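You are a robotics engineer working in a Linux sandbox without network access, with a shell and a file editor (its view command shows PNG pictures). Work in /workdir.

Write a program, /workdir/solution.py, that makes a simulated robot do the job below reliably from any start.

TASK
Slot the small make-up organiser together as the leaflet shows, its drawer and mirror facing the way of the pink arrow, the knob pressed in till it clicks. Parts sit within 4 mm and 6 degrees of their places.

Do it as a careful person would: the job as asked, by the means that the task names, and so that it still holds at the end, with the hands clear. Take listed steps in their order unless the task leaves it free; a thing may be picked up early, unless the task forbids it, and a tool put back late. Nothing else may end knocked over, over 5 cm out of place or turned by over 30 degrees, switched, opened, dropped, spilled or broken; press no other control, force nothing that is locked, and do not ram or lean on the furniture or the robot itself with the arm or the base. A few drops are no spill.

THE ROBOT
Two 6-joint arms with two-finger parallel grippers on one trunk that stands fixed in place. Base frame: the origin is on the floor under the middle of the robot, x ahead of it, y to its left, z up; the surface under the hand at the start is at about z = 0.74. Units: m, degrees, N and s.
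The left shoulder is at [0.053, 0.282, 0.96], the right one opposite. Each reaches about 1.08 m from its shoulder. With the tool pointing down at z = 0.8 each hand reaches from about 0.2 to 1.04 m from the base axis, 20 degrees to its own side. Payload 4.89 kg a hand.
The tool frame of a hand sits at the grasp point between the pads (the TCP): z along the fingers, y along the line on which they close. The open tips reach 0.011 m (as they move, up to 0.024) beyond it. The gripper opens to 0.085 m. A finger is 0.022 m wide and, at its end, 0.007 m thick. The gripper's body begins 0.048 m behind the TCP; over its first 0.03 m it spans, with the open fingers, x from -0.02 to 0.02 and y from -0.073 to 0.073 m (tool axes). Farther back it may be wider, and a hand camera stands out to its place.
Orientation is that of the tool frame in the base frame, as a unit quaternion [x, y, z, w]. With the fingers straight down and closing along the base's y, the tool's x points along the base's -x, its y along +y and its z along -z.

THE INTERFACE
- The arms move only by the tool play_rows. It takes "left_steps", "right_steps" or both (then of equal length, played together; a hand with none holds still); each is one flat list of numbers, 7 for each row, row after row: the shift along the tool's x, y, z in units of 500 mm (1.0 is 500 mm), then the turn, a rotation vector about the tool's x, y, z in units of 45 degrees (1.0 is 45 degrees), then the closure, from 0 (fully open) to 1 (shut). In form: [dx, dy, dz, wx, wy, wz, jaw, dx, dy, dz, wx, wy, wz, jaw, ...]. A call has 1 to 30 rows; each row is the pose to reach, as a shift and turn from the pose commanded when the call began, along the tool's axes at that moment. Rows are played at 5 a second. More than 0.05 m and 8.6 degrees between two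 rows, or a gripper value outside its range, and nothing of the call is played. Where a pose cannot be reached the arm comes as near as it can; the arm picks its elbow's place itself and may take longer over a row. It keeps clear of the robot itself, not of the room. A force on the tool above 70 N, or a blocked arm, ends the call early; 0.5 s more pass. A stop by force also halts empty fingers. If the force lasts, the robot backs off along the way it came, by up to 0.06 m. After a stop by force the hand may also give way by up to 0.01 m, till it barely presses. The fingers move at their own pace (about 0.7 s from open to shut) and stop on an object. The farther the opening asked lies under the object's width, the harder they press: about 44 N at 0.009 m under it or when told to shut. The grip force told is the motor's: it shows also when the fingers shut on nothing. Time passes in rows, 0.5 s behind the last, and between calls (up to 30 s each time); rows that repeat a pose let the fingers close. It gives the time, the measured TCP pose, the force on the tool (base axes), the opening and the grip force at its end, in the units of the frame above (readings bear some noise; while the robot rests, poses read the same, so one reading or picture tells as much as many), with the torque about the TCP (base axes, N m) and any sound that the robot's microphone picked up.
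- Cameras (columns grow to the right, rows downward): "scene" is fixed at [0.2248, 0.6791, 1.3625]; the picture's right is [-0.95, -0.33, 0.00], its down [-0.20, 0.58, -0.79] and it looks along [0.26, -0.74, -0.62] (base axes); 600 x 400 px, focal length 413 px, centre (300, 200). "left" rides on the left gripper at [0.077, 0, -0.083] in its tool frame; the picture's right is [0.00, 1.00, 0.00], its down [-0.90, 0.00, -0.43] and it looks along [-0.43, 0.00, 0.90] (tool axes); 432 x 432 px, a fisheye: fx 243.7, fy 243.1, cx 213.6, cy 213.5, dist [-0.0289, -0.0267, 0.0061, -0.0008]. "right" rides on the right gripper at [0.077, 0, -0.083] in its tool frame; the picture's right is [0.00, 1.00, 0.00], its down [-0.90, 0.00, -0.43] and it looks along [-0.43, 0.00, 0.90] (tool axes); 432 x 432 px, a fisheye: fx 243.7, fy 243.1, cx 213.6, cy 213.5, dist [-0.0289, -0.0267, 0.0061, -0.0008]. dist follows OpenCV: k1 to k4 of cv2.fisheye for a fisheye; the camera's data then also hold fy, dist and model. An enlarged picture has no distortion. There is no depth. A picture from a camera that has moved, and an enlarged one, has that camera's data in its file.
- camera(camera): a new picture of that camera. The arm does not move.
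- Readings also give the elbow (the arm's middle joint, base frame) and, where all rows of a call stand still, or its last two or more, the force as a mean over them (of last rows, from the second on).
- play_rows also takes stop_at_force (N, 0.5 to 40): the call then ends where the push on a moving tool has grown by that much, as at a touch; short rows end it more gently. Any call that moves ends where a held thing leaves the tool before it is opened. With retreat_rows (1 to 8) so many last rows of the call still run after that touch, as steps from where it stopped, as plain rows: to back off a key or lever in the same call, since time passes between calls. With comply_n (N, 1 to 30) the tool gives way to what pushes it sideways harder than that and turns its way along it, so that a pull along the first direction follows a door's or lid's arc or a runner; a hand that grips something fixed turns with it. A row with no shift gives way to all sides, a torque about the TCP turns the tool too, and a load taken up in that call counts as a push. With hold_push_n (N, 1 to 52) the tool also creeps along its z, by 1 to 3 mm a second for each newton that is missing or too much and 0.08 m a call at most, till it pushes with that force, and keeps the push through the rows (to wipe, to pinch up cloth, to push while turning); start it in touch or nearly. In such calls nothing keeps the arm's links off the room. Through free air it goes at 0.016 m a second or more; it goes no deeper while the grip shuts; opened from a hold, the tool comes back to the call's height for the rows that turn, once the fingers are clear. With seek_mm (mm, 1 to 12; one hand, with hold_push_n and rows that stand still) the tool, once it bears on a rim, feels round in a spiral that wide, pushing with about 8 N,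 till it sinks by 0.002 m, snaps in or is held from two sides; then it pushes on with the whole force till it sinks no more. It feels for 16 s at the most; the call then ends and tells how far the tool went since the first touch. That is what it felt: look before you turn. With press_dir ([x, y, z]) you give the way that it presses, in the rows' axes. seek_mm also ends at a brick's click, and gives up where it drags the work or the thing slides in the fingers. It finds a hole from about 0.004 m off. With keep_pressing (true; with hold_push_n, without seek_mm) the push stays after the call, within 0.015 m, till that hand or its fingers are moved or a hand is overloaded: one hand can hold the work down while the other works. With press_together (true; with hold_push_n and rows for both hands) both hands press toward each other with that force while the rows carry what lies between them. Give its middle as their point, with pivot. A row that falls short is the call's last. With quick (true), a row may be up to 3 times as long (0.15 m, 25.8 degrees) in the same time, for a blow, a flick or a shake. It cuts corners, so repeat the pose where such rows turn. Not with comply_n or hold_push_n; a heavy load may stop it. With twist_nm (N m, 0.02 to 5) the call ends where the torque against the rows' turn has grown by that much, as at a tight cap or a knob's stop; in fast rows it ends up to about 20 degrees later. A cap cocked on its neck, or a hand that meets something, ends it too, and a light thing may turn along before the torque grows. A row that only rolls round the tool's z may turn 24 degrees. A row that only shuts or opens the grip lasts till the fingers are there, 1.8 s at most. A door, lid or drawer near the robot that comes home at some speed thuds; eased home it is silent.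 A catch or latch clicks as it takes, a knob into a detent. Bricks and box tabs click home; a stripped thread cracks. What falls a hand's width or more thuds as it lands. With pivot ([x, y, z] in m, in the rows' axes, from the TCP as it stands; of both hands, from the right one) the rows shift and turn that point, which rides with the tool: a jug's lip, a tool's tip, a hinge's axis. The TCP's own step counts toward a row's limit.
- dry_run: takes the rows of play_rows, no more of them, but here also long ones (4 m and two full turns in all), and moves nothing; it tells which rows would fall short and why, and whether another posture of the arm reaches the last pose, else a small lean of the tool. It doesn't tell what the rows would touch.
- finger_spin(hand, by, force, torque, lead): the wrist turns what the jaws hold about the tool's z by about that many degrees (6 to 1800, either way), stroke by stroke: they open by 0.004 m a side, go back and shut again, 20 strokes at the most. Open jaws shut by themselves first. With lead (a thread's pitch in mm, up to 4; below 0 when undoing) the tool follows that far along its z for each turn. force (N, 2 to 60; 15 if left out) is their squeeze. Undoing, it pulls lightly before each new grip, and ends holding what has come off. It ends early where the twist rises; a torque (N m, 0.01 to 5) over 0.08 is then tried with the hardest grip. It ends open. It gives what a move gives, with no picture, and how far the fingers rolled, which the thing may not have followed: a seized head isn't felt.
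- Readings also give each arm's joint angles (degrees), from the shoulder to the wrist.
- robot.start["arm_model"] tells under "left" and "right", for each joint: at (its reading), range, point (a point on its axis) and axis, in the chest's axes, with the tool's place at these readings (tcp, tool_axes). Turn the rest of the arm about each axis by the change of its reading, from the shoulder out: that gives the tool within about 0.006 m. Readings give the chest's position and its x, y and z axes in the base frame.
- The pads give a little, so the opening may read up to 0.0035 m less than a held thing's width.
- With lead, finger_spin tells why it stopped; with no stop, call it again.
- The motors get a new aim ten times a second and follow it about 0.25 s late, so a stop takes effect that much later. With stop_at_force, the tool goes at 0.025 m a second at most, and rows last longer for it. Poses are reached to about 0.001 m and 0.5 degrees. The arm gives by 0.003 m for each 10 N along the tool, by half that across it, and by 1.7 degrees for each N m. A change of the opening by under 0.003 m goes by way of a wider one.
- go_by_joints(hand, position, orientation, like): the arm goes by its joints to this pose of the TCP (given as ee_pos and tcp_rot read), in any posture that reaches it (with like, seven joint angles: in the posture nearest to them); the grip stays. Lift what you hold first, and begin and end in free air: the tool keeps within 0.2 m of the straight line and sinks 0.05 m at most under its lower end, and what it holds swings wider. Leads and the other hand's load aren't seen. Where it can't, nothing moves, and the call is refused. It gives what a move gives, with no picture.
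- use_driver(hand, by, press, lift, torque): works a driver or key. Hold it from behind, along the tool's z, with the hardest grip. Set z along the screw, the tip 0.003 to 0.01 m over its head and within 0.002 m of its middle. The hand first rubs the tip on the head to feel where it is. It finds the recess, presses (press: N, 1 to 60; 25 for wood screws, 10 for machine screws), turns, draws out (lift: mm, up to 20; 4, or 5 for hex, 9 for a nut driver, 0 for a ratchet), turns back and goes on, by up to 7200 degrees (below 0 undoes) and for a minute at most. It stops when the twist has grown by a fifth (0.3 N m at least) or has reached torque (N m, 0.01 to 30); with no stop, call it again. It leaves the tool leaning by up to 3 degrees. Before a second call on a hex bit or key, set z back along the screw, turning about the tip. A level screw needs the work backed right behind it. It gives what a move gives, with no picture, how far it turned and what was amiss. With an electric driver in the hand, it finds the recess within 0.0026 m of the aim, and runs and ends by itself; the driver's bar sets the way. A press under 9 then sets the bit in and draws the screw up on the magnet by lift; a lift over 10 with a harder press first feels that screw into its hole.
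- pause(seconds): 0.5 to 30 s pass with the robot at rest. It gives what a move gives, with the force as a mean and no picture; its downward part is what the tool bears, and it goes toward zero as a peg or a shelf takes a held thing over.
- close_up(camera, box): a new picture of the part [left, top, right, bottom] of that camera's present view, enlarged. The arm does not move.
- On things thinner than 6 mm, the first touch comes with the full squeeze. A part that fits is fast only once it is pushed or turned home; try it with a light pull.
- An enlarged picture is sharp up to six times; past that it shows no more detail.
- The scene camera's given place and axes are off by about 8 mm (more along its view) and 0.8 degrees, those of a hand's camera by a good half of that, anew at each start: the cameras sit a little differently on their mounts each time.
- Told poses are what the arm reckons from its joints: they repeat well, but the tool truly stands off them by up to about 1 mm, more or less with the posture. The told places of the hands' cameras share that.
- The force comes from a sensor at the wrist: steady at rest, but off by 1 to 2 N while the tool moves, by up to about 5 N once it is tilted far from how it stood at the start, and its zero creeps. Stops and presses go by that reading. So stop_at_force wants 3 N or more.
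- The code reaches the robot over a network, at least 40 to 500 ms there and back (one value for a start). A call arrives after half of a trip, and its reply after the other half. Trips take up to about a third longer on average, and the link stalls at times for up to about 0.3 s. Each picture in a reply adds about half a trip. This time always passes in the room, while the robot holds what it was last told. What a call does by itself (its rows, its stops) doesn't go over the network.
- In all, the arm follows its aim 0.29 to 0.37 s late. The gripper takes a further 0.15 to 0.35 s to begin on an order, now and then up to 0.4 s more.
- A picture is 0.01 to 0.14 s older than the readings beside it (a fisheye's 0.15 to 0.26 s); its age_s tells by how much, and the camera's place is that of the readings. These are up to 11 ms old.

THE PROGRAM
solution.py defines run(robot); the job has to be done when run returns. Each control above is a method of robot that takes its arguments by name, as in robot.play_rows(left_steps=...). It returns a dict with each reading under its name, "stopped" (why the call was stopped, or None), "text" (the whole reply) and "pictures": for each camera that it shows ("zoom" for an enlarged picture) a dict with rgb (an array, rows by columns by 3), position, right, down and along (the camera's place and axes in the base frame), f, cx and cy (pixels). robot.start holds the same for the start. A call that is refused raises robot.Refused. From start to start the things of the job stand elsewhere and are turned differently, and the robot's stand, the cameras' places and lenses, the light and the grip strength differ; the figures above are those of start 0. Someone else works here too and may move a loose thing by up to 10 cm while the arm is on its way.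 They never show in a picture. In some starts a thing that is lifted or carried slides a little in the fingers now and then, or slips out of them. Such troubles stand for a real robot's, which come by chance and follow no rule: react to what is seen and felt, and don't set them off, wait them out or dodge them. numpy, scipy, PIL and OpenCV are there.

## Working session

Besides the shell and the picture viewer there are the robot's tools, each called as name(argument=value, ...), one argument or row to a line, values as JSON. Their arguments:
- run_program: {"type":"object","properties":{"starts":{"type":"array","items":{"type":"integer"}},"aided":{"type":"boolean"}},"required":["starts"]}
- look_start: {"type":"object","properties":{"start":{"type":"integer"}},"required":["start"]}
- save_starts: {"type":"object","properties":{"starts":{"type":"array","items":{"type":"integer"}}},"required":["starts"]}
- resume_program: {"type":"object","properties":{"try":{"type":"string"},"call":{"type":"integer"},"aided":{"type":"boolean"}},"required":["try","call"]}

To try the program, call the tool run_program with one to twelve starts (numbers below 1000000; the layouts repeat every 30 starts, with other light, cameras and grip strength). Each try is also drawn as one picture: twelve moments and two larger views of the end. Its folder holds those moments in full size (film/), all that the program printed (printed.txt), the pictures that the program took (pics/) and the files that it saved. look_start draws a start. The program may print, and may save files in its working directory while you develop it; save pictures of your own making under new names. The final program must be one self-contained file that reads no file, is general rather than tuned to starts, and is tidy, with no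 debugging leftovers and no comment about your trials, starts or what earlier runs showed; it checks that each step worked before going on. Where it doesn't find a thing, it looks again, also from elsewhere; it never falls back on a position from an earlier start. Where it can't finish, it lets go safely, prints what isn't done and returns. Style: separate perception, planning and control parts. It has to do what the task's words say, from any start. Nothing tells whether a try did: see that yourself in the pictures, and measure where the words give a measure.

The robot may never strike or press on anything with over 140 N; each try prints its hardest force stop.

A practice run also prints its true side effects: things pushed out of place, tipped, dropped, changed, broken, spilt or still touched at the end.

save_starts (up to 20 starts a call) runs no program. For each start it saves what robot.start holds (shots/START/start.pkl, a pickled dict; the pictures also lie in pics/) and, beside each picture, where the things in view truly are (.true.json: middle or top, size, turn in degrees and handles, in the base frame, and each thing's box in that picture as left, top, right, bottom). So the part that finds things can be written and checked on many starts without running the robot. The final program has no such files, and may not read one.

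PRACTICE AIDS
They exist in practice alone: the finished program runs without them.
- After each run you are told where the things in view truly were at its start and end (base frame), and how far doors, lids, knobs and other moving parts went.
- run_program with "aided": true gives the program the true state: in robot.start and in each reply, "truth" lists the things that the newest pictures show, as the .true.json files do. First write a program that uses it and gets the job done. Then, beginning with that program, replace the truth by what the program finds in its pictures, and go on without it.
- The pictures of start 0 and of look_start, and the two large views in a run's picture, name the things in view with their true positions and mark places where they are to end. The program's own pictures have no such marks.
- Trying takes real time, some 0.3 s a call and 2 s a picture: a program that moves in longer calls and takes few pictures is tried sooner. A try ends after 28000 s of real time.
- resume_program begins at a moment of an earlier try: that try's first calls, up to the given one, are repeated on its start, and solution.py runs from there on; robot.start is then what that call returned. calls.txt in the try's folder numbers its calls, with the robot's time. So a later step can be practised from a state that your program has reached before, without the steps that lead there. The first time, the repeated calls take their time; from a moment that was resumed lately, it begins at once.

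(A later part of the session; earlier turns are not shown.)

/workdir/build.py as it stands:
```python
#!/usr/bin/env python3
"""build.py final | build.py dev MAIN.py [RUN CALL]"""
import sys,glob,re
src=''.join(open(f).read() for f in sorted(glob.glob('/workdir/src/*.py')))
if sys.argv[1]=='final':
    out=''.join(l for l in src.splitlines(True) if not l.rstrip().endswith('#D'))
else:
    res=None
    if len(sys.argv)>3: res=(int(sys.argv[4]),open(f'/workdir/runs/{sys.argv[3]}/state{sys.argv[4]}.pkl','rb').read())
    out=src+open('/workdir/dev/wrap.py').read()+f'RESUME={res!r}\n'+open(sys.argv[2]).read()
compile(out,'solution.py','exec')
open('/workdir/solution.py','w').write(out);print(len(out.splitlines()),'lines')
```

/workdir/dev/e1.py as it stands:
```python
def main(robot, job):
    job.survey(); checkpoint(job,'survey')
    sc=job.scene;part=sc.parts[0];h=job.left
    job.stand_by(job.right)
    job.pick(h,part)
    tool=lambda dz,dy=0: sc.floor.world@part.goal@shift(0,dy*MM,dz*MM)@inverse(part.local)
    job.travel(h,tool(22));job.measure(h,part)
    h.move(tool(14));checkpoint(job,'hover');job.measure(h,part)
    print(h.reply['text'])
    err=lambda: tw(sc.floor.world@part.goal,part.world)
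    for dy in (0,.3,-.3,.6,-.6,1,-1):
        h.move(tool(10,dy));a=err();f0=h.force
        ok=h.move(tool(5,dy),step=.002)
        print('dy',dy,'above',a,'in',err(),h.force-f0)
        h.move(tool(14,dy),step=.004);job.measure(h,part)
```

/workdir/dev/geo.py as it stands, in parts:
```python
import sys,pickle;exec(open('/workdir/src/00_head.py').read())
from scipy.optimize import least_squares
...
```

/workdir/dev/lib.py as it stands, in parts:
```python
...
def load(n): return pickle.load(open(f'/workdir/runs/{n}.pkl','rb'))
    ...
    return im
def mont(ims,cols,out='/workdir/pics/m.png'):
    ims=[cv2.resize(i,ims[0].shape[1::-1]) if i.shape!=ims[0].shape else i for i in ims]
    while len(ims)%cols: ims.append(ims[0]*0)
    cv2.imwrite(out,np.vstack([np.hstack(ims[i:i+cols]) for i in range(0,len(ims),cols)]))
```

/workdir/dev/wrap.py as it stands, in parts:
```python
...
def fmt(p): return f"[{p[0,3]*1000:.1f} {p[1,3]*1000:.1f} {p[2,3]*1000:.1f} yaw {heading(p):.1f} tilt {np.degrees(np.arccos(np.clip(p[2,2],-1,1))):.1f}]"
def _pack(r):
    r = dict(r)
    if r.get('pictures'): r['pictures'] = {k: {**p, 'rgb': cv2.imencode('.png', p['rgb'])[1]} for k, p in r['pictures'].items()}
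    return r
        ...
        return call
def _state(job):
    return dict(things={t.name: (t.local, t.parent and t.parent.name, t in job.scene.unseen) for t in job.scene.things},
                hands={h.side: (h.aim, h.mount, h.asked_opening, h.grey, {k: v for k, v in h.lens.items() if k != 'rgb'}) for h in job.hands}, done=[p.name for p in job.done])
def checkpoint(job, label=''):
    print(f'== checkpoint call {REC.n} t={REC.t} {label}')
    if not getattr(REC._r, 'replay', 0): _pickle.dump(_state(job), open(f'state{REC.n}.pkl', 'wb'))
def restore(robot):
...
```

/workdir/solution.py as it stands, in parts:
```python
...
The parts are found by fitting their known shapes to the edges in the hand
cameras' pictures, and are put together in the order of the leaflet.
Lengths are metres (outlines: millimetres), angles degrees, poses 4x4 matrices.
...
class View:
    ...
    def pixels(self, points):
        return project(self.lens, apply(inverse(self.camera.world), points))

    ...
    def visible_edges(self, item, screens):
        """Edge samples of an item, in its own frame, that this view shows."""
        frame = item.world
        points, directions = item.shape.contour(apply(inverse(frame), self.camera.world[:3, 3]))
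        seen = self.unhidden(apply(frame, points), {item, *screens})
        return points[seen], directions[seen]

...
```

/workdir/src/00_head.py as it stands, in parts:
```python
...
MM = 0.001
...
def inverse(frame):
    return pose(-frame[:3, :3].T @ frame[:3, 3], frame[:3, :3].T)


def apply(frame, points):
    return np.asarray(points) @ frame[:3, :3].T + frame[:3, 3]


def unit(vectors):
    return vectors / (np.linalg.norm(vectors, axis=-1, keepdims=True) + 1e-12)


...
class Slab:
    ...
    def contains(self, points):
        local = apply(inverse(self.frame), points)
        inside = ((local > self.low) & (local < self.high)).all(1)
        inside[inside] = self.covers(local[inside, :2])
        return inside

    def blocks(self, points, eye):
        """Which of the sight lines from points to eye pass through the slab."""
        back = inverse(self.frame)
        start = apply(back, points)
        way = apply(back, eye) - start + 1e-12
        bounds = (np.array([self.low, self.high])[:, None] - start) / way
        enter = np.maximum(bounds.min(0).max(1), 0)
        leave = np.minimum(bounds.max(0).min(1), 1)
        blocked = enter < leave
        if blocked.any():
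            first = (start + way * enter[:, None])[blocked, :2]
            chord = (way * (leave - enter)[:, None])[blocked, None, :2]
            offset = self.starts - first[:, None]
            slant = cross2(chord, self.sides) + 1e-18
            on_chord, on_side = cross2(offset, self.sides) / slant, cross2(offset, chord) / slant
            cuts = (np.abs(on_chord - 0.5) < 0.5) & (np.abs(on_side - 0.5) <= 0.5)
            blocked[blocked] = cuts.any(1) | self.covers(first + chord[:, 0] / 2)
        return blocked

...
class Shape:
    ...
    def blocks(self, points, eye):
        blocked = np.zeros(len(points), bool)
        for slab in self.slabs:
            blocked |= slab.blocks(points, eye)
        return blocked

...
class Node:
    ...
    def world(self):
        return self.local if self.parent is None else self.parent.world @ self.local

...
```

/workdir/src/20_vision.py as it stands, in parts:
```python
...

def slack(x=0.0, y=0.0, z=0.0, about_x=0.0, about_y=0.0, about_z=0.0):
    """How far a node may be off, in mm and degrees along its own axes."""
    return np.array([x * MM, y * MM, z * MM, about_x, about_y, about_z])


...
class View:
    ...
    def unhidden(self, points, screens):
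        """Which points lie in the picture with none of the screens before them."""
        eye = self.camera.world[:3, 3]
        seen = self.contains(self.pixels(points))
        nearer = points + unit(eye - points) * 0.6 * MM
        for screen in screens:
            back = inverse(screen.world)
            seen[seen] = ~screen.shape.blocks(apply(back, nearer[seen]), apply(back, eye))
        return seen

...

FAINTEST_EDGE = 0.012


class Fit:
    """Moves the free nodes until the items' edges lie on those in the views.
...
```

run_program(
  starts=[0,13,22,26],
)

```text
start 0: the program ran to its end; ended at 105 s after 73 calls; force stops 0; side effects: none; picture: runs/009_start0/film.png
truly, at the start (base frame, m): white organiser floor middle [0.4, -0.022, 0.745], turned -94.0 degrees; low white side middle [0.446, 0.217, 0.789], turned -94.0 degrees; low white side middle [0.486, 0.214, 0.789], turned -94.0 degrees; tall white wall middle [0.526, 0.211, 0.82], turned -94.0 degrees; tall white wall middle [0.566, 0.208, 0.82], turned -94.0 degrees; pink pocket front middle [0.448, -0.229, 0.778], turned -91.0 degrees; lilac divider middle [0.524, -0.23, 0.789], turned -91.0 degrees; pink pocket front middle [0.486, -0.229, 0.778], turned -91.0 degrees; lilac divider middle [0.562, -0.23, 0.789], turned -91.0 degrees; long pink back middle [0.55, -0.011, 0.794], turned -79.0 degrees; small organiser drawer middle [0.31, -0.211, 0.762], turned -96.0 degrees; lilac drawer cover middle [0.291, 0.236, 0.752], turned -158.0 degrees; cat-ear mirror middle [0.41, -0.228, 0.779], turned -91.0 degrees; gold drawer knob middle [0.263, 0.011, 0.751], turned -94.0 degrees; leaflet middle [0.75, 0.048, 0.873], turned -99.0 degrees; wide panel rack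 middle [0.506, 0.213, 0.754], turned -94.0 degrees
truly, at the end (base frame, m): white organiser floor middle [0.4, -0.022, 0.745], turned -94.0 degrees; low white side middle [0.436, 0.219, 0.789], turned -95.0 degrees; low white side middle [0.476, 0.216, 0.789], turned -95.0 degrees; tall white wall middle [0.516, 0.212, 0.82], turned -95.0 degrees; tall white wall middle [0.556, 0.209, 0.82], turned -95.0 degrees; pink pocket front middle [0.448, -0.229, 0.778], turned -91.0 degrees; lilac divider middle [0.524, -0.23, 0.789], turned -91.0 degrees; pink pocket front middle [0.486, -0.229, 0.778], turned -91.0 degrees; lilac divider middle [0.562, -0.23, 0.789], turned -91.0 degrees; long pink back middle [0.55, -0.011, 0.794], turned -79.0 degrees; small organiser drawer middle [0.31, -0.211, 0.762], turned -96.0 degrees; lilac drawer cover middle [0.291, 0.236, 0.752], turned -158.0 degrees; cat-ear mirror middle [0.41, -0.228, 0.779], turned -91.0 degrees; gold drawer knob middle [0.263, 0.011, 0.751], turned -94.0 degrees; knob holder middle [0.276, -0.075, 0.746], turned -90.0 degrees; long panel rack middle [0.55, -0.011, 0.752], turned -79.0 degrees
 0.0, 0.0] floor [0. 0. 0. 0. 0. 0.] part [0. 0. 0. 0. 0. 0.] cam [0. 0. 0. 0. 0. 0.]
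== checkpoint call 36 t=72.2 hover
measure [0.0, 0.0, 0.0, 0.0] floor [0. 0. 0. 0. 0. 0.] part [0. 0. 0. 0. 0. 0.] cam [0. 0. 0. 0. 0. 0.]
t: 72.2
left_ee_pos: [0.3795, 0.0229, 0.8958]
left_tcp_rot: [0.027, 1.0, 0.001, 0.0]
left_force: [-0.2, -0.2, -0.2]
left_moment: [0.02, -0.04, 0.01]
left_opening: 0.0317
left_grasp_force: 20.3
left_joint angles: [36.0, 11.0, 0.0, 116.6, 127.6, 90.0, 32.8]
left_elbow: [0.1221, 0.3672, 1.3769]
right_ee_pos: [0.5757, -0.2772, 1.066]
right_tcp_rot: [0.863, -0.448, -0.206, -0.108]
right_force: [0.5, -0.7, -0.4]
right_moment: [0.1, 0.12, 0.02]
right_opening: 0.0852
right_grasp_force: 0.1
right_joint angles: [-8.1, 11.3, 0.0, 87.8, 80.1, 70.6, -136.5]
right_elbow: [0.1441, -0.4248, 1.3771]
left joints allow a turn about the tool's z of: [200.0, -140.0]
chest position: [-0.0001, 0.0, 0.96]
chest axes: [[1.0, 0.0, 0.0], [0.0, 1.0, 0.0], [0.0, 0.0, 1.0]]
dy 0 above [-0.18  0.66  9.49  0.    0.   -0.09] in [-0.29  0.75  4.79  0.    0.   -0.09] [-0.3 -0.2  0.7]
measure [0.0, 0.0, 0.0, 0.0] floor [0. 0. 0. 0. 0. 0.] part [0. 0. 0. 0. 0. 0.] cam [0. 0. 0. 0. 0. 0.]
dy 0.3 above [ 0.03  0.37  9.49  0.    0.   -0.09] in [-0.17  0.36  4.59  0.    0.   -0.09] [ 0.  -0.1  0.8]
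measure [0.0, 0.0, 0.0, 0.0] floor [0. 0. 0. 0. 0. 0.] part [0. 0. 0. 0. 0. 0.] cam [0. 0. 0. 0. 0. 0.]
dy -0.3 above [-0.07  0.46  9.79  0.    0.   -0.09] in [ 0.02  0.57  4.49  0.    0.   -0.09] [1.5 0.6 0.8]
measure [0.0, 0.0, 0.0, 0.0] floor [0. 0. 0. 0. 0. 0.] part [0. 0. 0. 0. 0. 0.] cam [0. 0. 0. 0. 0. 0.]
dy 0.6 above [ 0.1   1.07  9.79  0.    0.   -0.09] in [-0.01  1.17  4.69  0.    0.   -0.09] [-0.2  0.2 -0.2]
measure [0.0, 0.0, 0.0, 0.0] floor [0. 0. 0. 0. 0. 0.] part [0. 0. 0. 0. 0. 0.] cam [0. 0. 0. 0. 0. 0.]
dy -0.6 above [-0.44 -0.16  9.79  0.    0.   -0.09] in [-0.25 -0.05  4.79  0.    0.   -0.09] [0.  0.6 0.5]
measure [0.0, 0.0, 0.0, 0.0] floor [0. 0. 0. 0. 0. 0.] part [0. 0. 0. 0. 0. 0.] cam [0. 0. 0. 0. 0. 0.]
dy 1 above [ 0.16  1.61  9.69 -0.11 -0.   -0.09] in [-0.05  1.87  4.69  0.    0.   -0.09] [-0.2  0.4  0.2]
measure [0.0, 0.0, 0.0, 0.0] floor [0. 0. 0. 0. 0. 0.] part [0. 0. 0. 0. 0. 0.] cam [0. 0. 0. 0. 0. 0.]
dy -1 above [-0.45 -0.06  9.69  0.    0.   -0.09] in [-0.55 -0.06  4.69  0.    0.   -0.09] [-0.2 -0.1  0.1]
measure [0.0, 0.0, 0.0, 0.0] floor [0. 0. 0. 0. 0. 0.] part [0. 0. 0. 0. 0. 0.] cam [0. 0. 0. 0. 0. 0.]
== end call 73 t=105.0 real 155 cpu 6

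start 13: the program ran to its end; ended at 98 s after 73 calls; force stops 0; side effects: og post0 is still touched; picture: runs/009_start13/film.png
truly, at the start (base frame, m): white organiser floor middle [0.488, 0.034, 0.745], turned -90.0 degrees; low white side middle [0.507, 0.291, 0.789], turned -85.0 degrees; low white side middle [0.547, 0.294, 0.789], turned -85.0 degrees; tall white wall middle [0.587, 0.298, 0.82], turned -85.0 degrees; tall white wall middle [0.626, 0.301, 0.82], turned -85.0 degrees; pink pocket front middle [0.599, -0.165, 0.778], turned -96.0 degrees; lilac divider middle [0.675, -0.172, 0.789], turned -96.0 degrees; pink pocket front middle [0.637, -0.169, 0.778], turned -96.0 degrees; lilac divider middle [0.713, -0.176, 0.789], turned -96.0 degrees; long pink back middle [0.667, 0.075, 0.794], turned -71.0 degrees; small organiser drawer middle [0.425, -0.169, 0.762], turned -106.0 degrees; lilac drawer cover middle [0.397, 0.264, 0.752], turned -12.0 degrees; cat-ear mirror middle [0.561, -0.161, 0.779], turned -96.0 degrees; gold drawer knob middle [0.352, 0.1, 0.751], turned 144.0 degrees; narrow panel rack middle [0.637, -0.169, 0.754], turned -96.0 degrees; wide panel rack middle [0.567, 0.296, 0.754], turned -85.0 degrees
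truly, at the end (base frame, m): white organiser floor middle [0.488, 0.034, 0.745], turned -90.0 degrees; low white side middle [0.506, 0.291, 0.789], turned -86.0 degrees; low white side middle [0.546, 0.294, 0.789], turned -86.0 degrees; tall white wall middle [0.481, 0.077, 0.83], turned -180.0 degrees; tall white wall middle [0.625, 0.301, 0.82], turned -85.0 degrees; pink pocket front middle [0.599, -0.165, 0.778], turned -96.0 degrees; lilac divider middle [0.675, -0.172, 0.789], turned -96.0 degrees; pink pocket front middle [0.637, -0.169, 0.778], turned -96.0 degrees; lilac divider middle [0.713, -0.176, 0.789], turned -96.0 degrees; long pink back middle [0.667, 0.075, 0.794], turned -71.0 degrees; small organiser drawer middle [0.425, -0.169, 0.762], turned -106.0 degrees; lilac drawer cover middle [0.397, 0.264, 0.752], turned -12.0 degrees; cat-ear mirror middle [0.561, -0.161, 0.779], turned -96.0 degrees; gold drawer knob middle [0.352, 0.1, 0.751], turned 144.0 degrees; knob holder middle [0.376, -0.025, 0.746], turned -90.0 degrees; long panel rack middle [0.667, 0.075, 0.752], turned -71.0 degrees
 0.0] floor [0. 0. 0. 0. 0. 0.] part [0. 0. 0. 0. 0. 0.] cam [0. 0. 0. 0. 0. 0.]
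== checkpoint call 36 t=66.8 hover
measure [0.0, 0.0, 0.0, 0.0] floor [0. 0. 0. 0. 0. 0.] part [0. 0. 0. 0. 0. 0.] cam [0. 0. 0. 0. 0. 0.]
t: 66.8
left_ee_pos: [0.467, 0.0762, 0.8959]
left_tcp_rot: [0.0, 1.0, 0.0, -0.002]
left_force: [0.1, 0.1, -0.1]
left_moment: [0.0, 0.03, 0.04]
left_opening: 0.0052
left_grasp_force: 27.0
left_joint angles: [25.6, 13.9, 0.0, 112.8, 126.5, 89.9, 25.6]
left_elbow: [0.1489, 0.3699, 1.3729]
right_ee_pos: [0.6663, -0.2237, 1.0659]
right_tcp_rot: [0.862, -0.449, -0.208, -0.108]
right_force: [-1.3, 0.0, -0.4]
right_moment: [0.07, -0.16, -0.04]
right_opening: 0.0851
right_grasp_force: 0.0
right_joint angles: [-2.4, 24.8, 0.0, 70.3, 77.9, 68.8, -130.6]
right_elbow: [0.2379, -0.421, 1.3462]
left joints allow a turn about the tool's z of: [200.0, -150.0]
chest position: [0.0001, -0.0001, 0.96]
chest axes: [[1.0, 0.0, 0.0], [0.0, 1.0, 0.0], [0.0, 0.0, 1.0]]
dy 0 above [ 0.63  0.4  10.51  0.   -0.23  0.  ] in [ 0.26  0.34  7.95 -0.11 -0.11  0.  ] [-1.9  0.2  7.7]
measure [0.0, 0.0, 0.0, 0.0] floor [0. 0. 0. 0. 0. 0.] part [0. 0. 0. 0. 0. 0.] cam [0. 0. 0. 0. 0. 0.]
dy 0.3 above [-0.07  0.4   9.11  0.   -0.23  0.  ] in [-0.34  0.24  8.05 -0.11 -0.11  0.  ] [-1.7  0.4  7.6]
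measure [0.0, 0.0, 0.0, 0.0] floor [0. 0. 0. 0. 0. 0.] part [0. 0. 0. 0. 0. 0.] cam [0. 0. 0. 0. 0. 0.]
dy -0.3 above [ 0.33  0.    9.91  0.   -0.23  0.  ] in [ 0.06 -0.06  8.25 -0.11 -0.11  0.  ] [-1.9  0.   7.7]
measure [0.0, 0.0, 0.0, 0.0] floor [0. 0. 0. 0. 0. 0.] part [0. 0. 0. 0. 0. 0.] cam [0. 0. 0. 0. 0. 0.]
dy 0.6 above [ 0.23  1.1  10.41  0.   -0.23  0.  ] in [ 0.26  1.24  8.25 -0.11 -0.11  0.  ] [-2.4  0.   7.8]
measure [0.0, 0.0, 0.0, 0.0] floor [0. 0. 0. 0. 0. 0.] part [0. 0. 0. 0. 0. 0.] cam [0. 0. 0. 0. 0. 0.]
dy -0.6 above [-0.5  -0.14 10.19  0.11  0.    0.  ] in [-0.4  -0.3   8.19 -0.    0.    0.  ] [-1.1  0.2  7.5]
measure [0.0, 0.0, 0.0, 0.0] floor [0. 0. 0. 0. 0. 0.] part [0. 0. 0. 0. 0. 0.] cam [0. 0. 0. 0. 0. 0.]
dy 1 above [ 0.1   1.36 10.59  0.11  0.    0.  ] in [ 0.3   1.3   7.99 -0.    0.    0.  ] [-1.1  0.2  7.5]
measure [0.0, 0.0, 0.0, 0.0] floor [0. 0. 0. 0. 0. 0.] part [0. 0. 0. 0. 0. 0.] cam [0. 0. 0. 0. 0. 0.]
dy -1 above [-0.2  -0.74  9.79  0.11  0.    0.  ] in [ 0.   -0.8   8.19 -0.    0.    0.  ] [-1.5  0.5  7.8]
measure [0.0, 0.0, 0.0, 0.0] floor [0. 0. 0. 0. 0. 0.] part [0. 0. 0. 0. 0. 0.] cam [0. 0. 0. 0. 0. 0.]
== end call 73 t=97.9 real 173 cpu 6

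start 22: the program ran to its end; ended at 93 s after 73 calls; force stops 0; side effects: og post0 is still touched; picture: runs/009_start22/film.png
truly, at the start (base frame, m): white organiser floor middle [0.454, 0.055, 0.745], turned -93.0 degrees; low white side middle [0.456, 0.279, 0.789], turned -91.0 degrees; low white side middle [0.496, 0.279, 0.789], turned -91.0 degrees; tall white wall middle [0.536, 0.279, 0.82], turned -91.0 degrees; tall white wall middle [0.576, 0.278, 0.82], turned -91.0 degrees; pink pocket front middle [0.486, -0.168, 0.778], turned -84.0 degrees; lilac divider middle [0.562, -0.161, 0.789], turned -84.0 degrees; pink pocket front middle [0.524, -0.165, 0.778], turned -84.0 degrees; lilac divider middle [0.6, -0.157, 0.789], turned -84.0 degrees; long pink back middle [0.614, 0.041, 0.794], turned -88.0 degrees; small organiser drawer middle [0.347, -0.181, 0.762], turned -95.0 degrees; lilac drawer cover middle [0.349, 0.338, 0.752], turned -168.0 degrees; cat-ear mirror middle [0.448, -0.172, 0.779], turned -84.0 degrees; gold drawer knob middle [0.559, 0.042, 0.751], turned 103.0 degrees; narrow panel rack middle [0.524, -0.165, 0.754], turned -84.0 degrees; wide panel rack middle [0.516, 0.279, 0.754], turned -91.0 degrees
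truly, at the end (base frame, m): white organiser floor middle [0.454, 0.055, 0.745], turned -93.0 degrees; low white side middle [0.457, 0.279, 0.789], turned -90.0 degrees; low white side middle [0.497, 0.279, 0.789], turned -90.0 degrees; tall white wall middle [0.457, 0.098, 0.83], turned 177.0 degrees; tall white wall middle [0.577, 0.279, 0.82], turned -90.0 degrees; pink pocket front middle [0.486, -0.168, 0.778], turned -84.0 degrees; lilac divider middle [0.562, -0.161, 0.789], turned -84.0 degrees; pink pocket front middle [0.524, -0.165, 0.778], turned -84.0 degrees; lilac divider middle [0.6, -0.157, 0.789], turned -84.0 degrees; long pink back middle [0.614, 0.041, 0.794], turned -88.0 degrees; small organiser drawer middle [0.347, -0.181, 0.762], turned -95.0 degrees; lilac drawer cover middle [0.349, 0.338, 0.752], turned -168.0 degrees; cat-ear mirror middle [0.448, -0.172, 0.779], turned -84.0 degrees; gold drawer knob middle [0.559, 0.042, 0.751], turned 103.0 degrees; knob holder middle [0.326, -0.025, 0.746], turned -90.0 degrees; long panel rack middle [0.614, 0.041, 0.752], turned -88.0 degrees
0] floor [0. 0. 0. 0. 0. 0.] part [0. 0. 0. 0. 0. 0.] cam [0. 0. 0. 0. 0. 0.]
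== checkpoint call 36 t=63.6 hover
measure [0.0, 0.0, 0.0, 0.0] floor [0. 0. 0. 0. 0. 0.] part [0. 0. 0. 0. 0. 0.] cam [0. 0. 0. 0. 0. 0.]
t: 63.6
left_ee_pos: [0.4367, 0.0982, 0.8957]
left_tcp_rot: [0.025, 1.0, -0.001, 0.001]
left_force: [0.2, 0.4, 0.1]
left_moment: [-0.04, 0.0, 0.02]
left_opening: 0.0049
left_grasp_force: 28.8
left_joint angles: [24.8, 9.2, 0.0, 118.9, 128.2, 89.9, 21.9]
left_elbow: [0.1191, 0.385, 1.3799]
right_ee_pos: [0.6334, -0.2025, 1.0661]
right_tcp_rot: [0.862, -0.448, -0.208, -0.109]
right_force: [-0.5, -0.3, -0.6]
right_moment: [0.06, -0.05, -0.04]
right_opening: 0.0851
right_grasp_force: 0.0
right_joint angles: [-0.6, 20.7, 0.0, 76.3, 80.4, 68.2, -128.9]
right_elbow: [0.2099, -0.4151, 1.3579]
left joints allow a turn about the tool's z of: [190.0, -150.0]
chest position: [0.0001, 0.0, 0.9601]
chest axes: [[1.0, 0.0, 0.0], [0.0, 1.0, 0.0], [0.0, 0.0, 1.0]]
dy 0 above [-0.84  0.52  9.53  0.11  0.12  0.14] in [-0.68  0.72  8.29  0.11  0.    0.14] [-1.1  0.4  7.5]
measure [0.0, 0.0, 0.0, 0.0] floor [0. 0. 0. 0. 0. 0.] part [0. 0. 0. 0. 0. 0.] cam [0. 0. 0. 0. 0. 0.]
dy 0.3 above [-0.94  0.61  9.73  0.11  0.12  0.14] in [-1.09  0.8   8.49  0.11  0.    0.14] [-1.   0.7  8. ]
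measure [0.0, 0.0, 0.0, 0.0] floor [0. 0. 0. 0. 0. 0.] part [0. 0. 0. 0. 0. 0.] cam [0. 0. 0. 0. 0. 0.]
dy -0.3 above [-0.31 -0.05  9.93  0.11  0.12  0.14] in [-0.16  0.35  8.19  0.11  0.    0.14] [-1.   0.8  7.5]
measure [0.0, 0.0, 0.0, 0.0] floor [0. 0. 0. 0. 0. 0.] part [0. 0. 0. 0. 0. 0.] cam [0. 0. 0. 0. 0. 0.]
dy 0.6 above [-1.18  1.4  10.03  0.11  0.12  0.14] in [-1.2   1.21  8.31  0.11  0.35  0.14] [ 0.7 -0.4  7.3]
measure [0.0, 0.0, 0.0, 0.0] floor [0. 0. 0. 0. 0. 0.] part [0. 0. 0. 0. 0. 0.] cam [0. 0. 0. 0. 0. 0.]
dy -0.6 above [-0.42  0.14  9.83  0.11  0.12  0.14] in [-0.26  0.24  8.49  0.11  0.    0.14] [-1.   0.6  7.5]
measure [0.0, 0.0, 0.0, 0.0] floor [0. 0. 0. 0. 0. 0.] part [0. 0. 0. 0. 0. 0.] cam [0. 0. 0. 0. 0. 0.]
dy 1 above [-0.31  1.85 10.43  0.11  0.12  0.14] in [-0.34  1.74  8.39  0.11  0.    0.14] [-0.9  0.5  7.3]
measure [0.0, 0.0, 0.0, 0.0] floor [0. 0. 0. 0. 0. 0.] part [0. 0. 0. 0. 0. 0.] cam [0. 0. 0. 0. 0. 0.]
dy -1 above [-0.69 -0.38  9.93  0.11  0.12  0.14] in [-0.73 -0.38  8.39  0.11  0.    0.14] [-1.1  0.7  7.2]
measure [0.0, 0.0, 0.0, 0.0] floor [0. 0. 0. 0. 0. 0.] part [0. 0. 0. 0. 0. 0.] cam [0. 0. 0. 0. 0. 0.]
== end call 73 t=92.8 real 166 cpu 6

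start 26: the program ran to its end; ended at 100 s after 73 calls; force stops 0; side effects: og post0 is still touched; picture: runs/009_start26/film.png
truly, at the start (base frame, m): white organiser floor middle [0.536, -0.105, 0.745], turned -89.0 degrees; low white side middle [0.529, 0.114, 0.789], turned -85.0 degrees; low white side middle [0.569, 0.118, 0.789], turned -85.0 degrees; tall white wall middle [0.609, 0.122, 0.82], turned -85.0 degrees; tall white wall middle [0.649, 0.125, 0.82], turned -85.0 degrees; pink pocket front middle [0.559, -0.316, 0.778], turned -97.0 degrees; lilac divider middle [0.635, -0.325, 0.789], turned -97.0 degrees; pink pocket front middle [0.597, -0.321, 0.778], turned -97.0 degrees; lilac divider middle [0.672, -0.33, 0.789], turned -97.0 degrees; long pink back middle [0.678, -0.13, 0.794], turned -100.0 degrees; small organiser drawer middle [0.414, -0.309, 0.762], turned -76.0 degrees; lilac drawer cover middle [0.413, 0.13, 0.752], turned -67.0 degrees; cat-ear mirror middle [0.521, -0.312, 0.779], turned -97.0 degrees; gold drawer knob middle [0.383, 0.002, 0.751], turned 18.0 degrees; wide panel rack middle [0.589, 0.12, 0.754], turned -85.0 degrees; narrow panel rack middle [0.597, -0.321, 0.754], turned -97.0 degrees
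truly, at the end (base frame, m): white organiser floor middle [0.537, -0.105, 0.745], turned -89.0 degrees; low white side middle [0.529, 0.115, 0.789], turned -85.0 degrees; low white side middle [0.569, 0.118, 0.789], turned -85.0 degrees; tall white wall middle [0.53, -0.064, 0.83], turned -180.0 degrees; tall white wall middle [0.649, 0.125, 0.82], turned -85.0 degrees; pink pocket front middle [0.559, -0.316, 0.778], turned -97.0 degrees; lilac divider middle [0.635, -0.325, 0.789], turned -97.0 degrees; pink pocket front middle [0.597, -0.321, 0.778], turned -97.0 degrees; lilac divider middle [0.672, -0.33, 0.789], turned -97.0 degrees; long pink back middle [0.678, -0.13, 0.794], turned -100.0 degrees; small organiser drawer middle [0.414, -0.309, 0.762], turned -76.0 degrees; lilac drawer cover middle [0.413, 0.13, 0.752], turned -67.0 degrees; cat-ear mirror middle [0.521, -0.312, 0.779], turned -97.0 degrees; gold drawer knob middle [0.383, 0.002, 0.751], turned 18.0 degrees; knob holder middle [0.376, -0.175, 0.746], turned -90.0 degrees; long panel rack middle [0.678, -0.13, 0.752], turned -100.0 degrees
0] floor [0. 0. 0. 0. 0. 0.] part [0. 0. 0. 0. 0. 0.] cam [0. 0. 0. 0. 0. 0.]
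== checkpoint call 36 t=67.8 hover
measure [0.0, 0.0, 0.0, 0.0] floor [0. 0. 0. 0. 0. 0.] part [0. 0. 0. 0. 0. 0.] cam [0. 0. 0. 0. 0. 0.]
t: 67.8
left_ee_pos: [0.512, -0.0648, 0.8963]
left_tcp_rot: [-0.001, 1.0, 0.001, 0.0]
left_force: [-0.1, -0.4, -0.3]
left_moment: [0.05, 0.0, 0.02]
left_opening: 0.0051
left_grasp_force: 29.4
left_joint angles: [35.4, 29.3, 0.0, 90.0, 119.2, 90.1, 35.4]
left_elbow: [0.2259, 0.2939, 1.331]
right_ee_pos: [0.7104, -0.3643, 1.0656]
right_tcp_rot: [0.863, -0.449, -0.206, -0.107]
right_force: [-0.7, 0.4, -1.2]
right_moment: [0.0, 0.0, -0.02]
right_opening: 0.0853
right_grasp_force: 0.0
right_joint angles: [-13.6, 30.5, 0.0, 60.8, 70.5, 72.6, -141.8]
right_elbow: [0.271, -0.4639, 1.3259]
left joints allow a turn about the tool's z of: [210.0, -140.0]
chest position: [-0.0001, -0.0002, 0.96]
chest axes: [[1.0, 0.0, 0.0], [0.0, 1.0, 0.0], [0.0, 0.0, 1.0]]
dy 0 above [-0.3  -0.1  10.09 -0.11  0.    0.11] in [ 0.06 -0.07  8.15 -0.23 -0.11  0.11] [-0.5  0.1  7. ]
measure [0.0, 0.0, 0.0, 0.0] floor [0. 0. 0. 0. 0. 0.] part [0. 0. 0. 0. 0. 0.] cam [0. 0. 0. 0. 0. 0.]
dy 0.3 above [-0.3   0.2  10.39 -0.11  0.    0.11] in [-0.04  0.27  8.15 -0.23 -0.11  0.  ] [-0.1  0.8  6. ]
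measure [0.0, 0.0, 0.0, 0.0] floor [0. 0. 0. 0. 0. 0.] part [0. 0. 0. 0. 0. 0.] cam [0. 0. 0. 0. 0. 0.]
dy -0.3 above [ 0.6  -0.4  10.69 -0.11  0.    0.11] in [ 0.56 -0.57  8.05 -0.23 -0.11  0.11] [-1.4  1.6  6.9]
measure [0.0, 0.0, 0.0, 0.0] floor [0. 0. 0. 0. 0. 0.] part [0. 0. 0. 0. 0. 0.] cam [0. 0. 0. 0. 0. 0.]
dy 0.6 above [ 0.2   0.94 10.49 -0.11  0.    0.  ] in [ 0.16  0.53  8.05 -0.23 -0.11  0.11] [-1.2  0.3  6.9]
measure [0.0, 0.0, 0.0, 0.0] floor [0. 0. 0. 0. 0. 0.] part [0. 0. 0. 0. 0. 0.] cam [0. 0. 0. 0. 0. 0.]
dy -0.6 above [ 0.1  -1.   10.49 -0.11  0.    0.11] in [ 0.   -0.77  8.19 -0.23  0.    0.11] [-0.1  0.3  6.4]
measure [0.0, 0.0, 0.0, 0.0] floor [0. 0. 0. 0. 0. 0.] part [0. 0. 0. 0. 0. 0.] cam [0. 0. 0. 0. 0. 0.]
dy 1 above [-0.4   1.3  10.49 -0.11  0.    0.11] in [-0.4   1.13  7.99 -0.23  0.    0.11] [-0.6  0.7  6.2]
measure [0.0, 0.0, 0.0, 0.0] floor [0. 0. 0. 0. 0. 0.] part [0. 0. 0. 0. 0. 0.] cam [0. 0. 0. 0. 0. 0.]
dy -1 above [ 0.7  -0.9   9.99 -0.11  0.    0.11] in [ 0.7  -1.27  8.39 -0.23  0.    0.11] [-0.9  0.4  6.7]
measure [0.0, 0.0, 0.0, 0.0] floor [0. 0. 0. 0. 0. 0.] part [0. 0. 0. 0. 0. 0.] cam [0. 0. 0. 0. 0. 0.]
== end call 73 t=100.0 real 177 cpu 6
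```

```bash
cd /workdir && head -20 runs/009_start0/printed.txt | cut -c1-200; head -20 runs/009_start13/printed.txt | cut -c1-200
cat > dev/replay.py <<'EOF'
"""replay.py RUN [cur] : re-run a recorded try offline; keeps all Fits in FITS (use exec from other scripts)"""
import pickle,sys,cv2,numpy as np,os
def records(run):
    f=open(f'/workdir/runs/{run}/rec.pkl','rb');out=[]
    while True:
        try: out.append(pickle.load(f))
        except Exception: return out
def unpack(r):
    r=dict(r)
    if r.get('pictures'): r['pictures']={k:{**p,'rgb':cv2.imdecode(p['rgb'],1)} for k,p in r['pictures'].items()}
    return r
class Stop(BaseException): pass
class Replay:
    replay=1
    class Refused(Exception): pass
    def __init__(s,run,upto): s.recs=records(run);s.start=unpack(s.recs[0][2]);s.i=0;s.upto=upto
    def __getattr__(s,name):
        def call(**kw):
            s.i+=1
            if s.i>=len(s.recs) or G['REC'].n>s.upto: raise Stop
            n,k,r=s.recs[s.i]
            if n!=name: print('DIVERGED at',G['REC'].n,n,name);raise Stop
            if 'refused' in r: raise s.Refused(r['refused'])
            return unpack(r)
        return call
G={};SHOTS=[]
def overlay(view,items,screens=(),s=1,gain=None):
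    rgb=view.lens['rgb'];gain=gain or 220/max(60,np.percentile(rgb,98))
    im=np.clip(rgb[...,::-1]*gain,0,255).astype(np.uint8);im=cv2.resize(im,None,fx=s,fy=s,interpolation=cv2.INTER_CUBIC)
    for k,it in enumerate(items):
        p,d=view.visible_edges(it,[*items,*screens])
        for u in view.pixels(G['apply'](it.world,p)):
            cv2.circle(im,tuple(int(round(x)) for x in ((u+.5)*s-.5)*16),8,[(0,0,255),(0,255,0),(255,255,0)][k%3],-1,cv2.LINE_AA,4)
    return im
def mont(ims,cols,out='/workdir/pics/m.png'):
    ims=[cv2.resize(i,ims[0].shape[1::-1]) if i.shape!=ims[0].shape else i for i in ims]
    while len(ims)%cols: ims.append(ims[0]*0)
    cv2.imwrite(out,np.vstack([np.hstack(ims[i:i+cols]) for i in range(0,len(ims),cols)]))
def replay(run,upto=1e9,cur=False,show=(),s=1,quiet=True):
    exec(open('/workdir/solution.py' if cur else f'/workdir/runs/{run}/solution.py').read(),G)
    G['print']=lambda *a,**k:print(G['REC'].n,*a,**k) if not quiet or G['REC'].n in show else None
    F=G['Fit'];init=F.__init__;shots={}
    def hook(self,*a,**k):
        init(self,*a,**k);n=G['REC'].n
        if n in show:
            shots[n]=[overlay(v,self.items,self.screens,s) for v in self.views]
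            for im in shots[n]: cv2.putText(im,f'{run} {n}',(4,14),0,.45,(0,255,255))
    F.__init__=hook
    try: G['run'](Replay(run,upto))
    except Stop: pass
    return [im for n in shots for im in shots[n]]
if __name__=='__main__':
    a=[x for x in sys.argv[1:] if ':' in x];ims=[];s=2 if 'big' in sys.argv else 1
    for x in a:
        run,show=x.split(':');show=[int(k) for k in show.split(',')]
        ims+=replay(run,max(show),'cur' in sys.argv,show,s,'loud' not in sys.argv)
    if ims: mont(ims,min(len(ims),4//s))
EOF
python3 dev/replay.py 009_start13:5,6,7,8,9,10,11,13
```

```text
search floor 0.9 0.0 [396.0 -20.0 750.0 yaw 87.0 tilt 0.0]
search wide rack 0.57 0.0 [495.0 214.0 740.0 yaw -96.0 tilt 0.0]
search narrow rack 0.72 0.0 [483.0 -230.0 740.0 yaw -90.0 tilt 0.0]
search long rack 0.76 0.0 [543.0 -20.0 740.0 yaw -77.0 tilt 0.0]
search drawer 0.54 0.0 [306.0 -212.0 740.0 yaw -97.0 tilt 0.0]
search cover 0.8 0.0 [276.0 238.0 740.0 yaw -160.0 tilt 0.0]
search knob holder 0.87 0.0 [273.0 -74.0 740.0 yaw 0.0 tilt 0.0]
cal 0.0
cal 0.0
cal 0.0
mount [0. 0. 0. 0. 0. 0. 0. 0. 0. 0.] 0.0
cal 0.0
cal 0.0
cal 0.0
mount [0. 0. 0. 0. 0. 0. 0. 0. 0. 0.] 0.0
== checkpoint call 26 t=48.2 survey
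pick first tall wall 0.0 0.0 [514.9 211.9 754.0 yaw -96.0 tilt 0.0] [0. 0. 0. 0. 0. 0.]
grip 0.0317 [ 0.3  0.  18.1] [ 0.47 -1.35 -7.09  0.32 -0.02 -0.16]
measure [0.0, 0.0, 0.0, 0.0] floor [0. 0. 0. 0. 0. 0.] part [0. 0. 0. 0. 0. 0.] cam [0. 0. 0. 0. 0. 0.]
== checkpoint call 36 t=72.2 hover
search floor 0.9 0.0 [486.0 34.0 750.0 yaw 90.0 tilt 0.0]
search wide rack 0.53 0.0 [564.0 301.0 740.0 yaw -86.0 tilt 0.0]
search narrow rack 0.76 0.0 [636.0 -170.0 740.0 yaw -97.0 tilt 0.0]
search long rack 0.71 0.0 [666.0 82.0 740.0 yaw -70.0 tilt 0.0]
search drawer 0.66 0.0 [423.0 -167.0 740.0 yaw -107.0 tilt 0.0]
search cover 0.85 0.0 [393.0 268.0 740.0 yaw -13.0 tilt 0.0]
search knob holder 0.88 0.0 [378.0 -26.0 740.0 yaw 0.0 tilt 0.0]
cal 0.0
cal 0.0
cal 0.0
mount [0. 0. 0. 0. 0. 0. 0. 0. 0. 0.] 0.0
cal 0.0
cal 0.0
cal 0.0
mount [0. 0. 0. 0. 0. 0. 0. 0. 0. 0.] 0.0
== checkpoint call 26 t=47.1 survey
pick first tall wall 0.0 0.0 [584.0 302.4 754.0 yaw -86.0 tilt 0.0] [0. 0. 0. 0. 0. 0.]
grip 0.0052 [0.8 0.  0.3] [ 0.37 -0.4  -0.09  0.25 -0.07  0.11]
measure [0.0, 0.0, 0.0, 0.0] floor [0. 0. 0. 0. 0. 0.] part [0. 0. 0. 0. 0. 0.] cam [0. 0. 0. 0. 0. 0.]
== checkpoint call 36 t=66.8 hoverTraceback (most recent call last):
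  File "/workdir/dev/replay.py", line 56, in <module>
    ims+=replay(run,max(show),'cur' in sys.argv,show,s,'loud' not in sys.argv)
         ~~~~~~^^^^^^^^^^^^^^^^^^^^^^^^^^^^^^^^^^^^^^^^^^^^^^^^^^^^^^^^^^^^^^^
  File "/workdir/dev/replay.py", line 49, in replay
    try: G['run'](Replay(run,upto))
                  ~~~~~~^^^^^^^^^^
  File "/workdir/dev/replay.py", line 16, in __init__
    def __init__(s,run,upto): s.recs=records(run);s.start=unpack(s.recs[0][2]);s.i=0;s.upto=upto
                                     ~~~~~~~^^^^^
  File "/workdir/dev/replay.py", line 4, in records
    f=open(f'/workdir/runs/{run}/rec.pkl','rb');out=[]
FileNotFoundError: [Errno 2] No such file or directory: '/workdir/runs/009_start13/rec.pkl'
```

View /workdir/pics/m.png

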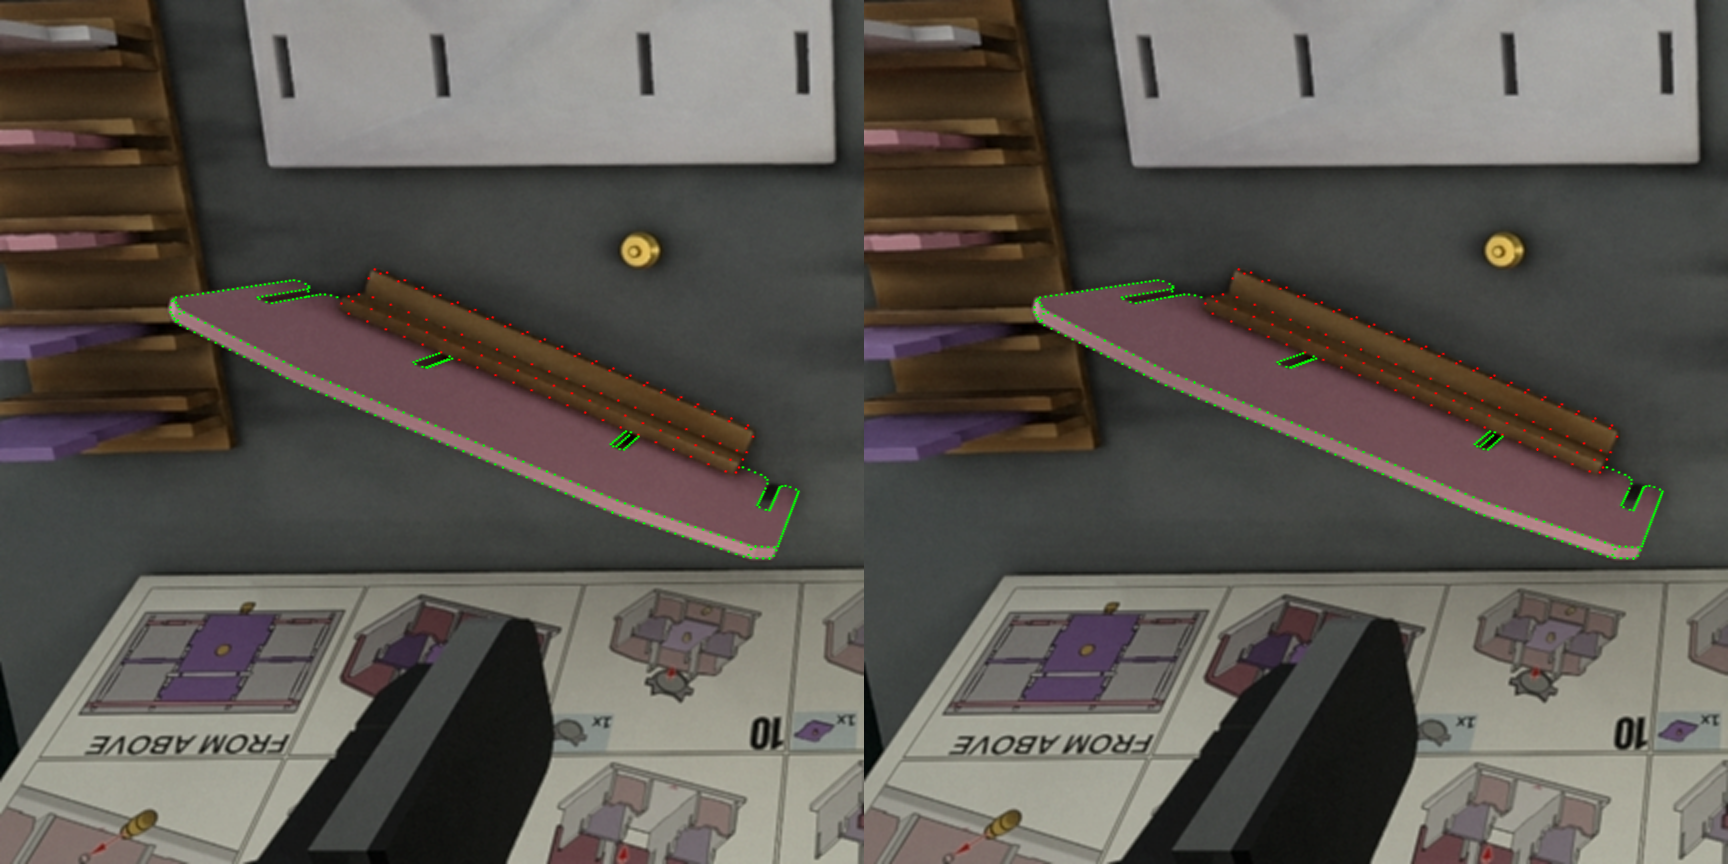

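```bash
cd /workdir && ls runs/009_start13 runs/009_start13/pics | head -40 | tr '\n' ' '; python3 - <<'EOF'
s=open('src/20_vision.py').read()
s=s.replace('''        eye = self.camera.world[:3, 3]
        seen = self.contains(self.pixels(points))
        nearer = points + unit(eye - points) * 0.6 * MM
        for screen in screens:
            back = inverse(screen.world)
            seen[seen] = ~screen.shape.blocks(apply(back, nearer[seen]), apply(back, eye))
''','''        eye = self.camera.world[:3, 3]
        seen = self.contains(self.pixels(points))
        starts, ends = points + unit(eye - points) * 0.6 * MM, eye - unit(eye - points) * CAMERA_CASE
        for screen in screens:
            back = inverse(screen.world)
            seen[seen] = ~screen.shape.blocks(apply(back, starts[seen]), apply(back, ends[seen]))
''')
s=s.replace("\n\nFAINTEST_EDGE = 0.012\n","")
s=s.replace("def slack(","CAMERA_CASE = 0.045\nFAINTEST_EDGE = 0.012\n\n\ndef slack(")
open('src/20_vision.py','w').write(s)
s=open('src/00_head.py').read()
s=s.replace('''    def blocks(self, points, eye):
        """Which of the sight lines from points to eye pass''','''    def blocks(self, points, ends):
        """Which of the sight lines from points to ends pass''').replace("apply(back, eye) - start","apply(back, ends) - start")
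s=s.replace('''    def blocks(self, points, eye):
        blocked = np.zeros(len(points), bool)
        for slab in self.slabs:
            blocked |= slab.blocks(points, eye)''','''    def blocks(self, points, ends):
        blocked = np.zeros(len(points), bool)
        for slab in self.slabs:
            blocked |= slab.blocks(points, ends)''')
s=s.replace('''    def blocks(self, points, eye):
        ways = unit(eye - points)''','''    def blocks(self, points, ends):
        ways = unit(ends - points)''')
open('src/00_head.py','w').write(s)
s=open('dev/wrap.py').read()
a=s.index('def _pack');b=s.index('def _state')
s=s[:a]+'''import builtins as _b
def print(*a):
    with open('log.txt', 'a') as f: _b.print(REC.n, *a, file=f)
def _pack(r):
    r = dict(r)
    if r.get('pictures'): r['pictures'] = {k: {**p, 'rgb': int(p['rgb'].sum())} for k, p in r['pictures'].items()}
    return r
class _Rec:
    def __init__(s, robot):
        s._r = robot; s.start = robot.start; s.Refused = robot.Refused; s.n = 0; s.t = robot.start.get('t', 0)
        s._dump('start', {}, robot.start)
    def _dump(s, name, kw, r):
        if not getattr(s._r, 'replay', 0) == 1:
            with open('rec.pkl', 'ab') as f: _pickle.dump((name, kw, _pack(r)), f)
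    def __getattr__(s, name):
        def call(**kw):
            s.n += 1
            try: r = getattr(s._r, name)(**kw)
            except s.Refused as e:
                s._dump(name, kw, {'refused': str(e)}); print('  REFUSED', name, e); raise
            s._dump(name, kw, r); s.t = r.get('t', s.t)
            for l in r['text'].splitlines():
                if name != 'dry_run' and any(w in l for w in ('sound', 'heard', 'reach', 'left the', 'slid', 'slip', 'blocked')) or l.startswith('stopped') and 'as was asked' not in l: print(f'  ! t={s.t}', l[:300])
            return r
        return call
'''+s[b:]
s=s.replace("if not getattr(REC._r, 'replay', 0): _pickle","if not getattr(REC._r, 'replay', 0) == 1: _pickle")
open('dev/wrap.py','w').write(s)
s=open('dev/replay.py').read()
s=s.replace("""def unpack(r):
    r=dict(r)
    if r.get('pictures'): r['pictures']={k:{**p,'rgb':cv2.imdecode(p['rgb'],1)} for k,p in r['pictures'].items()}""","""PICS={}
def index(run):
    import glob
    for f in glob.glob(f'/workdir/runs/{run}/pics/*.png'): PICS[int(cv2.imread(f).sum())]=f
def unpack(r):
    r=dict(r)
    if r.get('pictures'): r['pictures']={k:{**p,'rgb':cv2.imread(PICS[p['rgb']])[...,::-1].copy() if p['rgb'] in PICS else print('no pic') or np.zeros((432,432,3),np.uint8)} for k,p in r['pictures'].items()}""").replace("s.recs=records(run);","index(run);s.recs=records(run);")
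open('dev/replay.py','w').write(s)
EOF
sed -i '/h.reply/d' dev/e1.py; python3 build.py dev dev/e1.py
```

```text
runs/009_start13: calls.txt film film.png pics printed.txt solution.py  runs/009_start13/pics: 000_left.json 000_left.png 000_right.json 000_right.png 000_scene.json 000_scene.png 004_left.json 004_left.png 005_right.json 005_right.png 006_zoom.json 006_zoom.png 007_zoom.json 007_zoom.png 008_zoom.json 008_zoom.png 009_zoom.json 009_zoom.png 010_zoom.json 010_zoom.png 011_zoom.json 011_zoom.png 012_zoom.json 012_zoom.png 016_zoom.json 016_zoom.png 019_zoom.json 019_zoom.png 021_zoom.json 021_zoom.png 027_zoom.json 1123 lines
```

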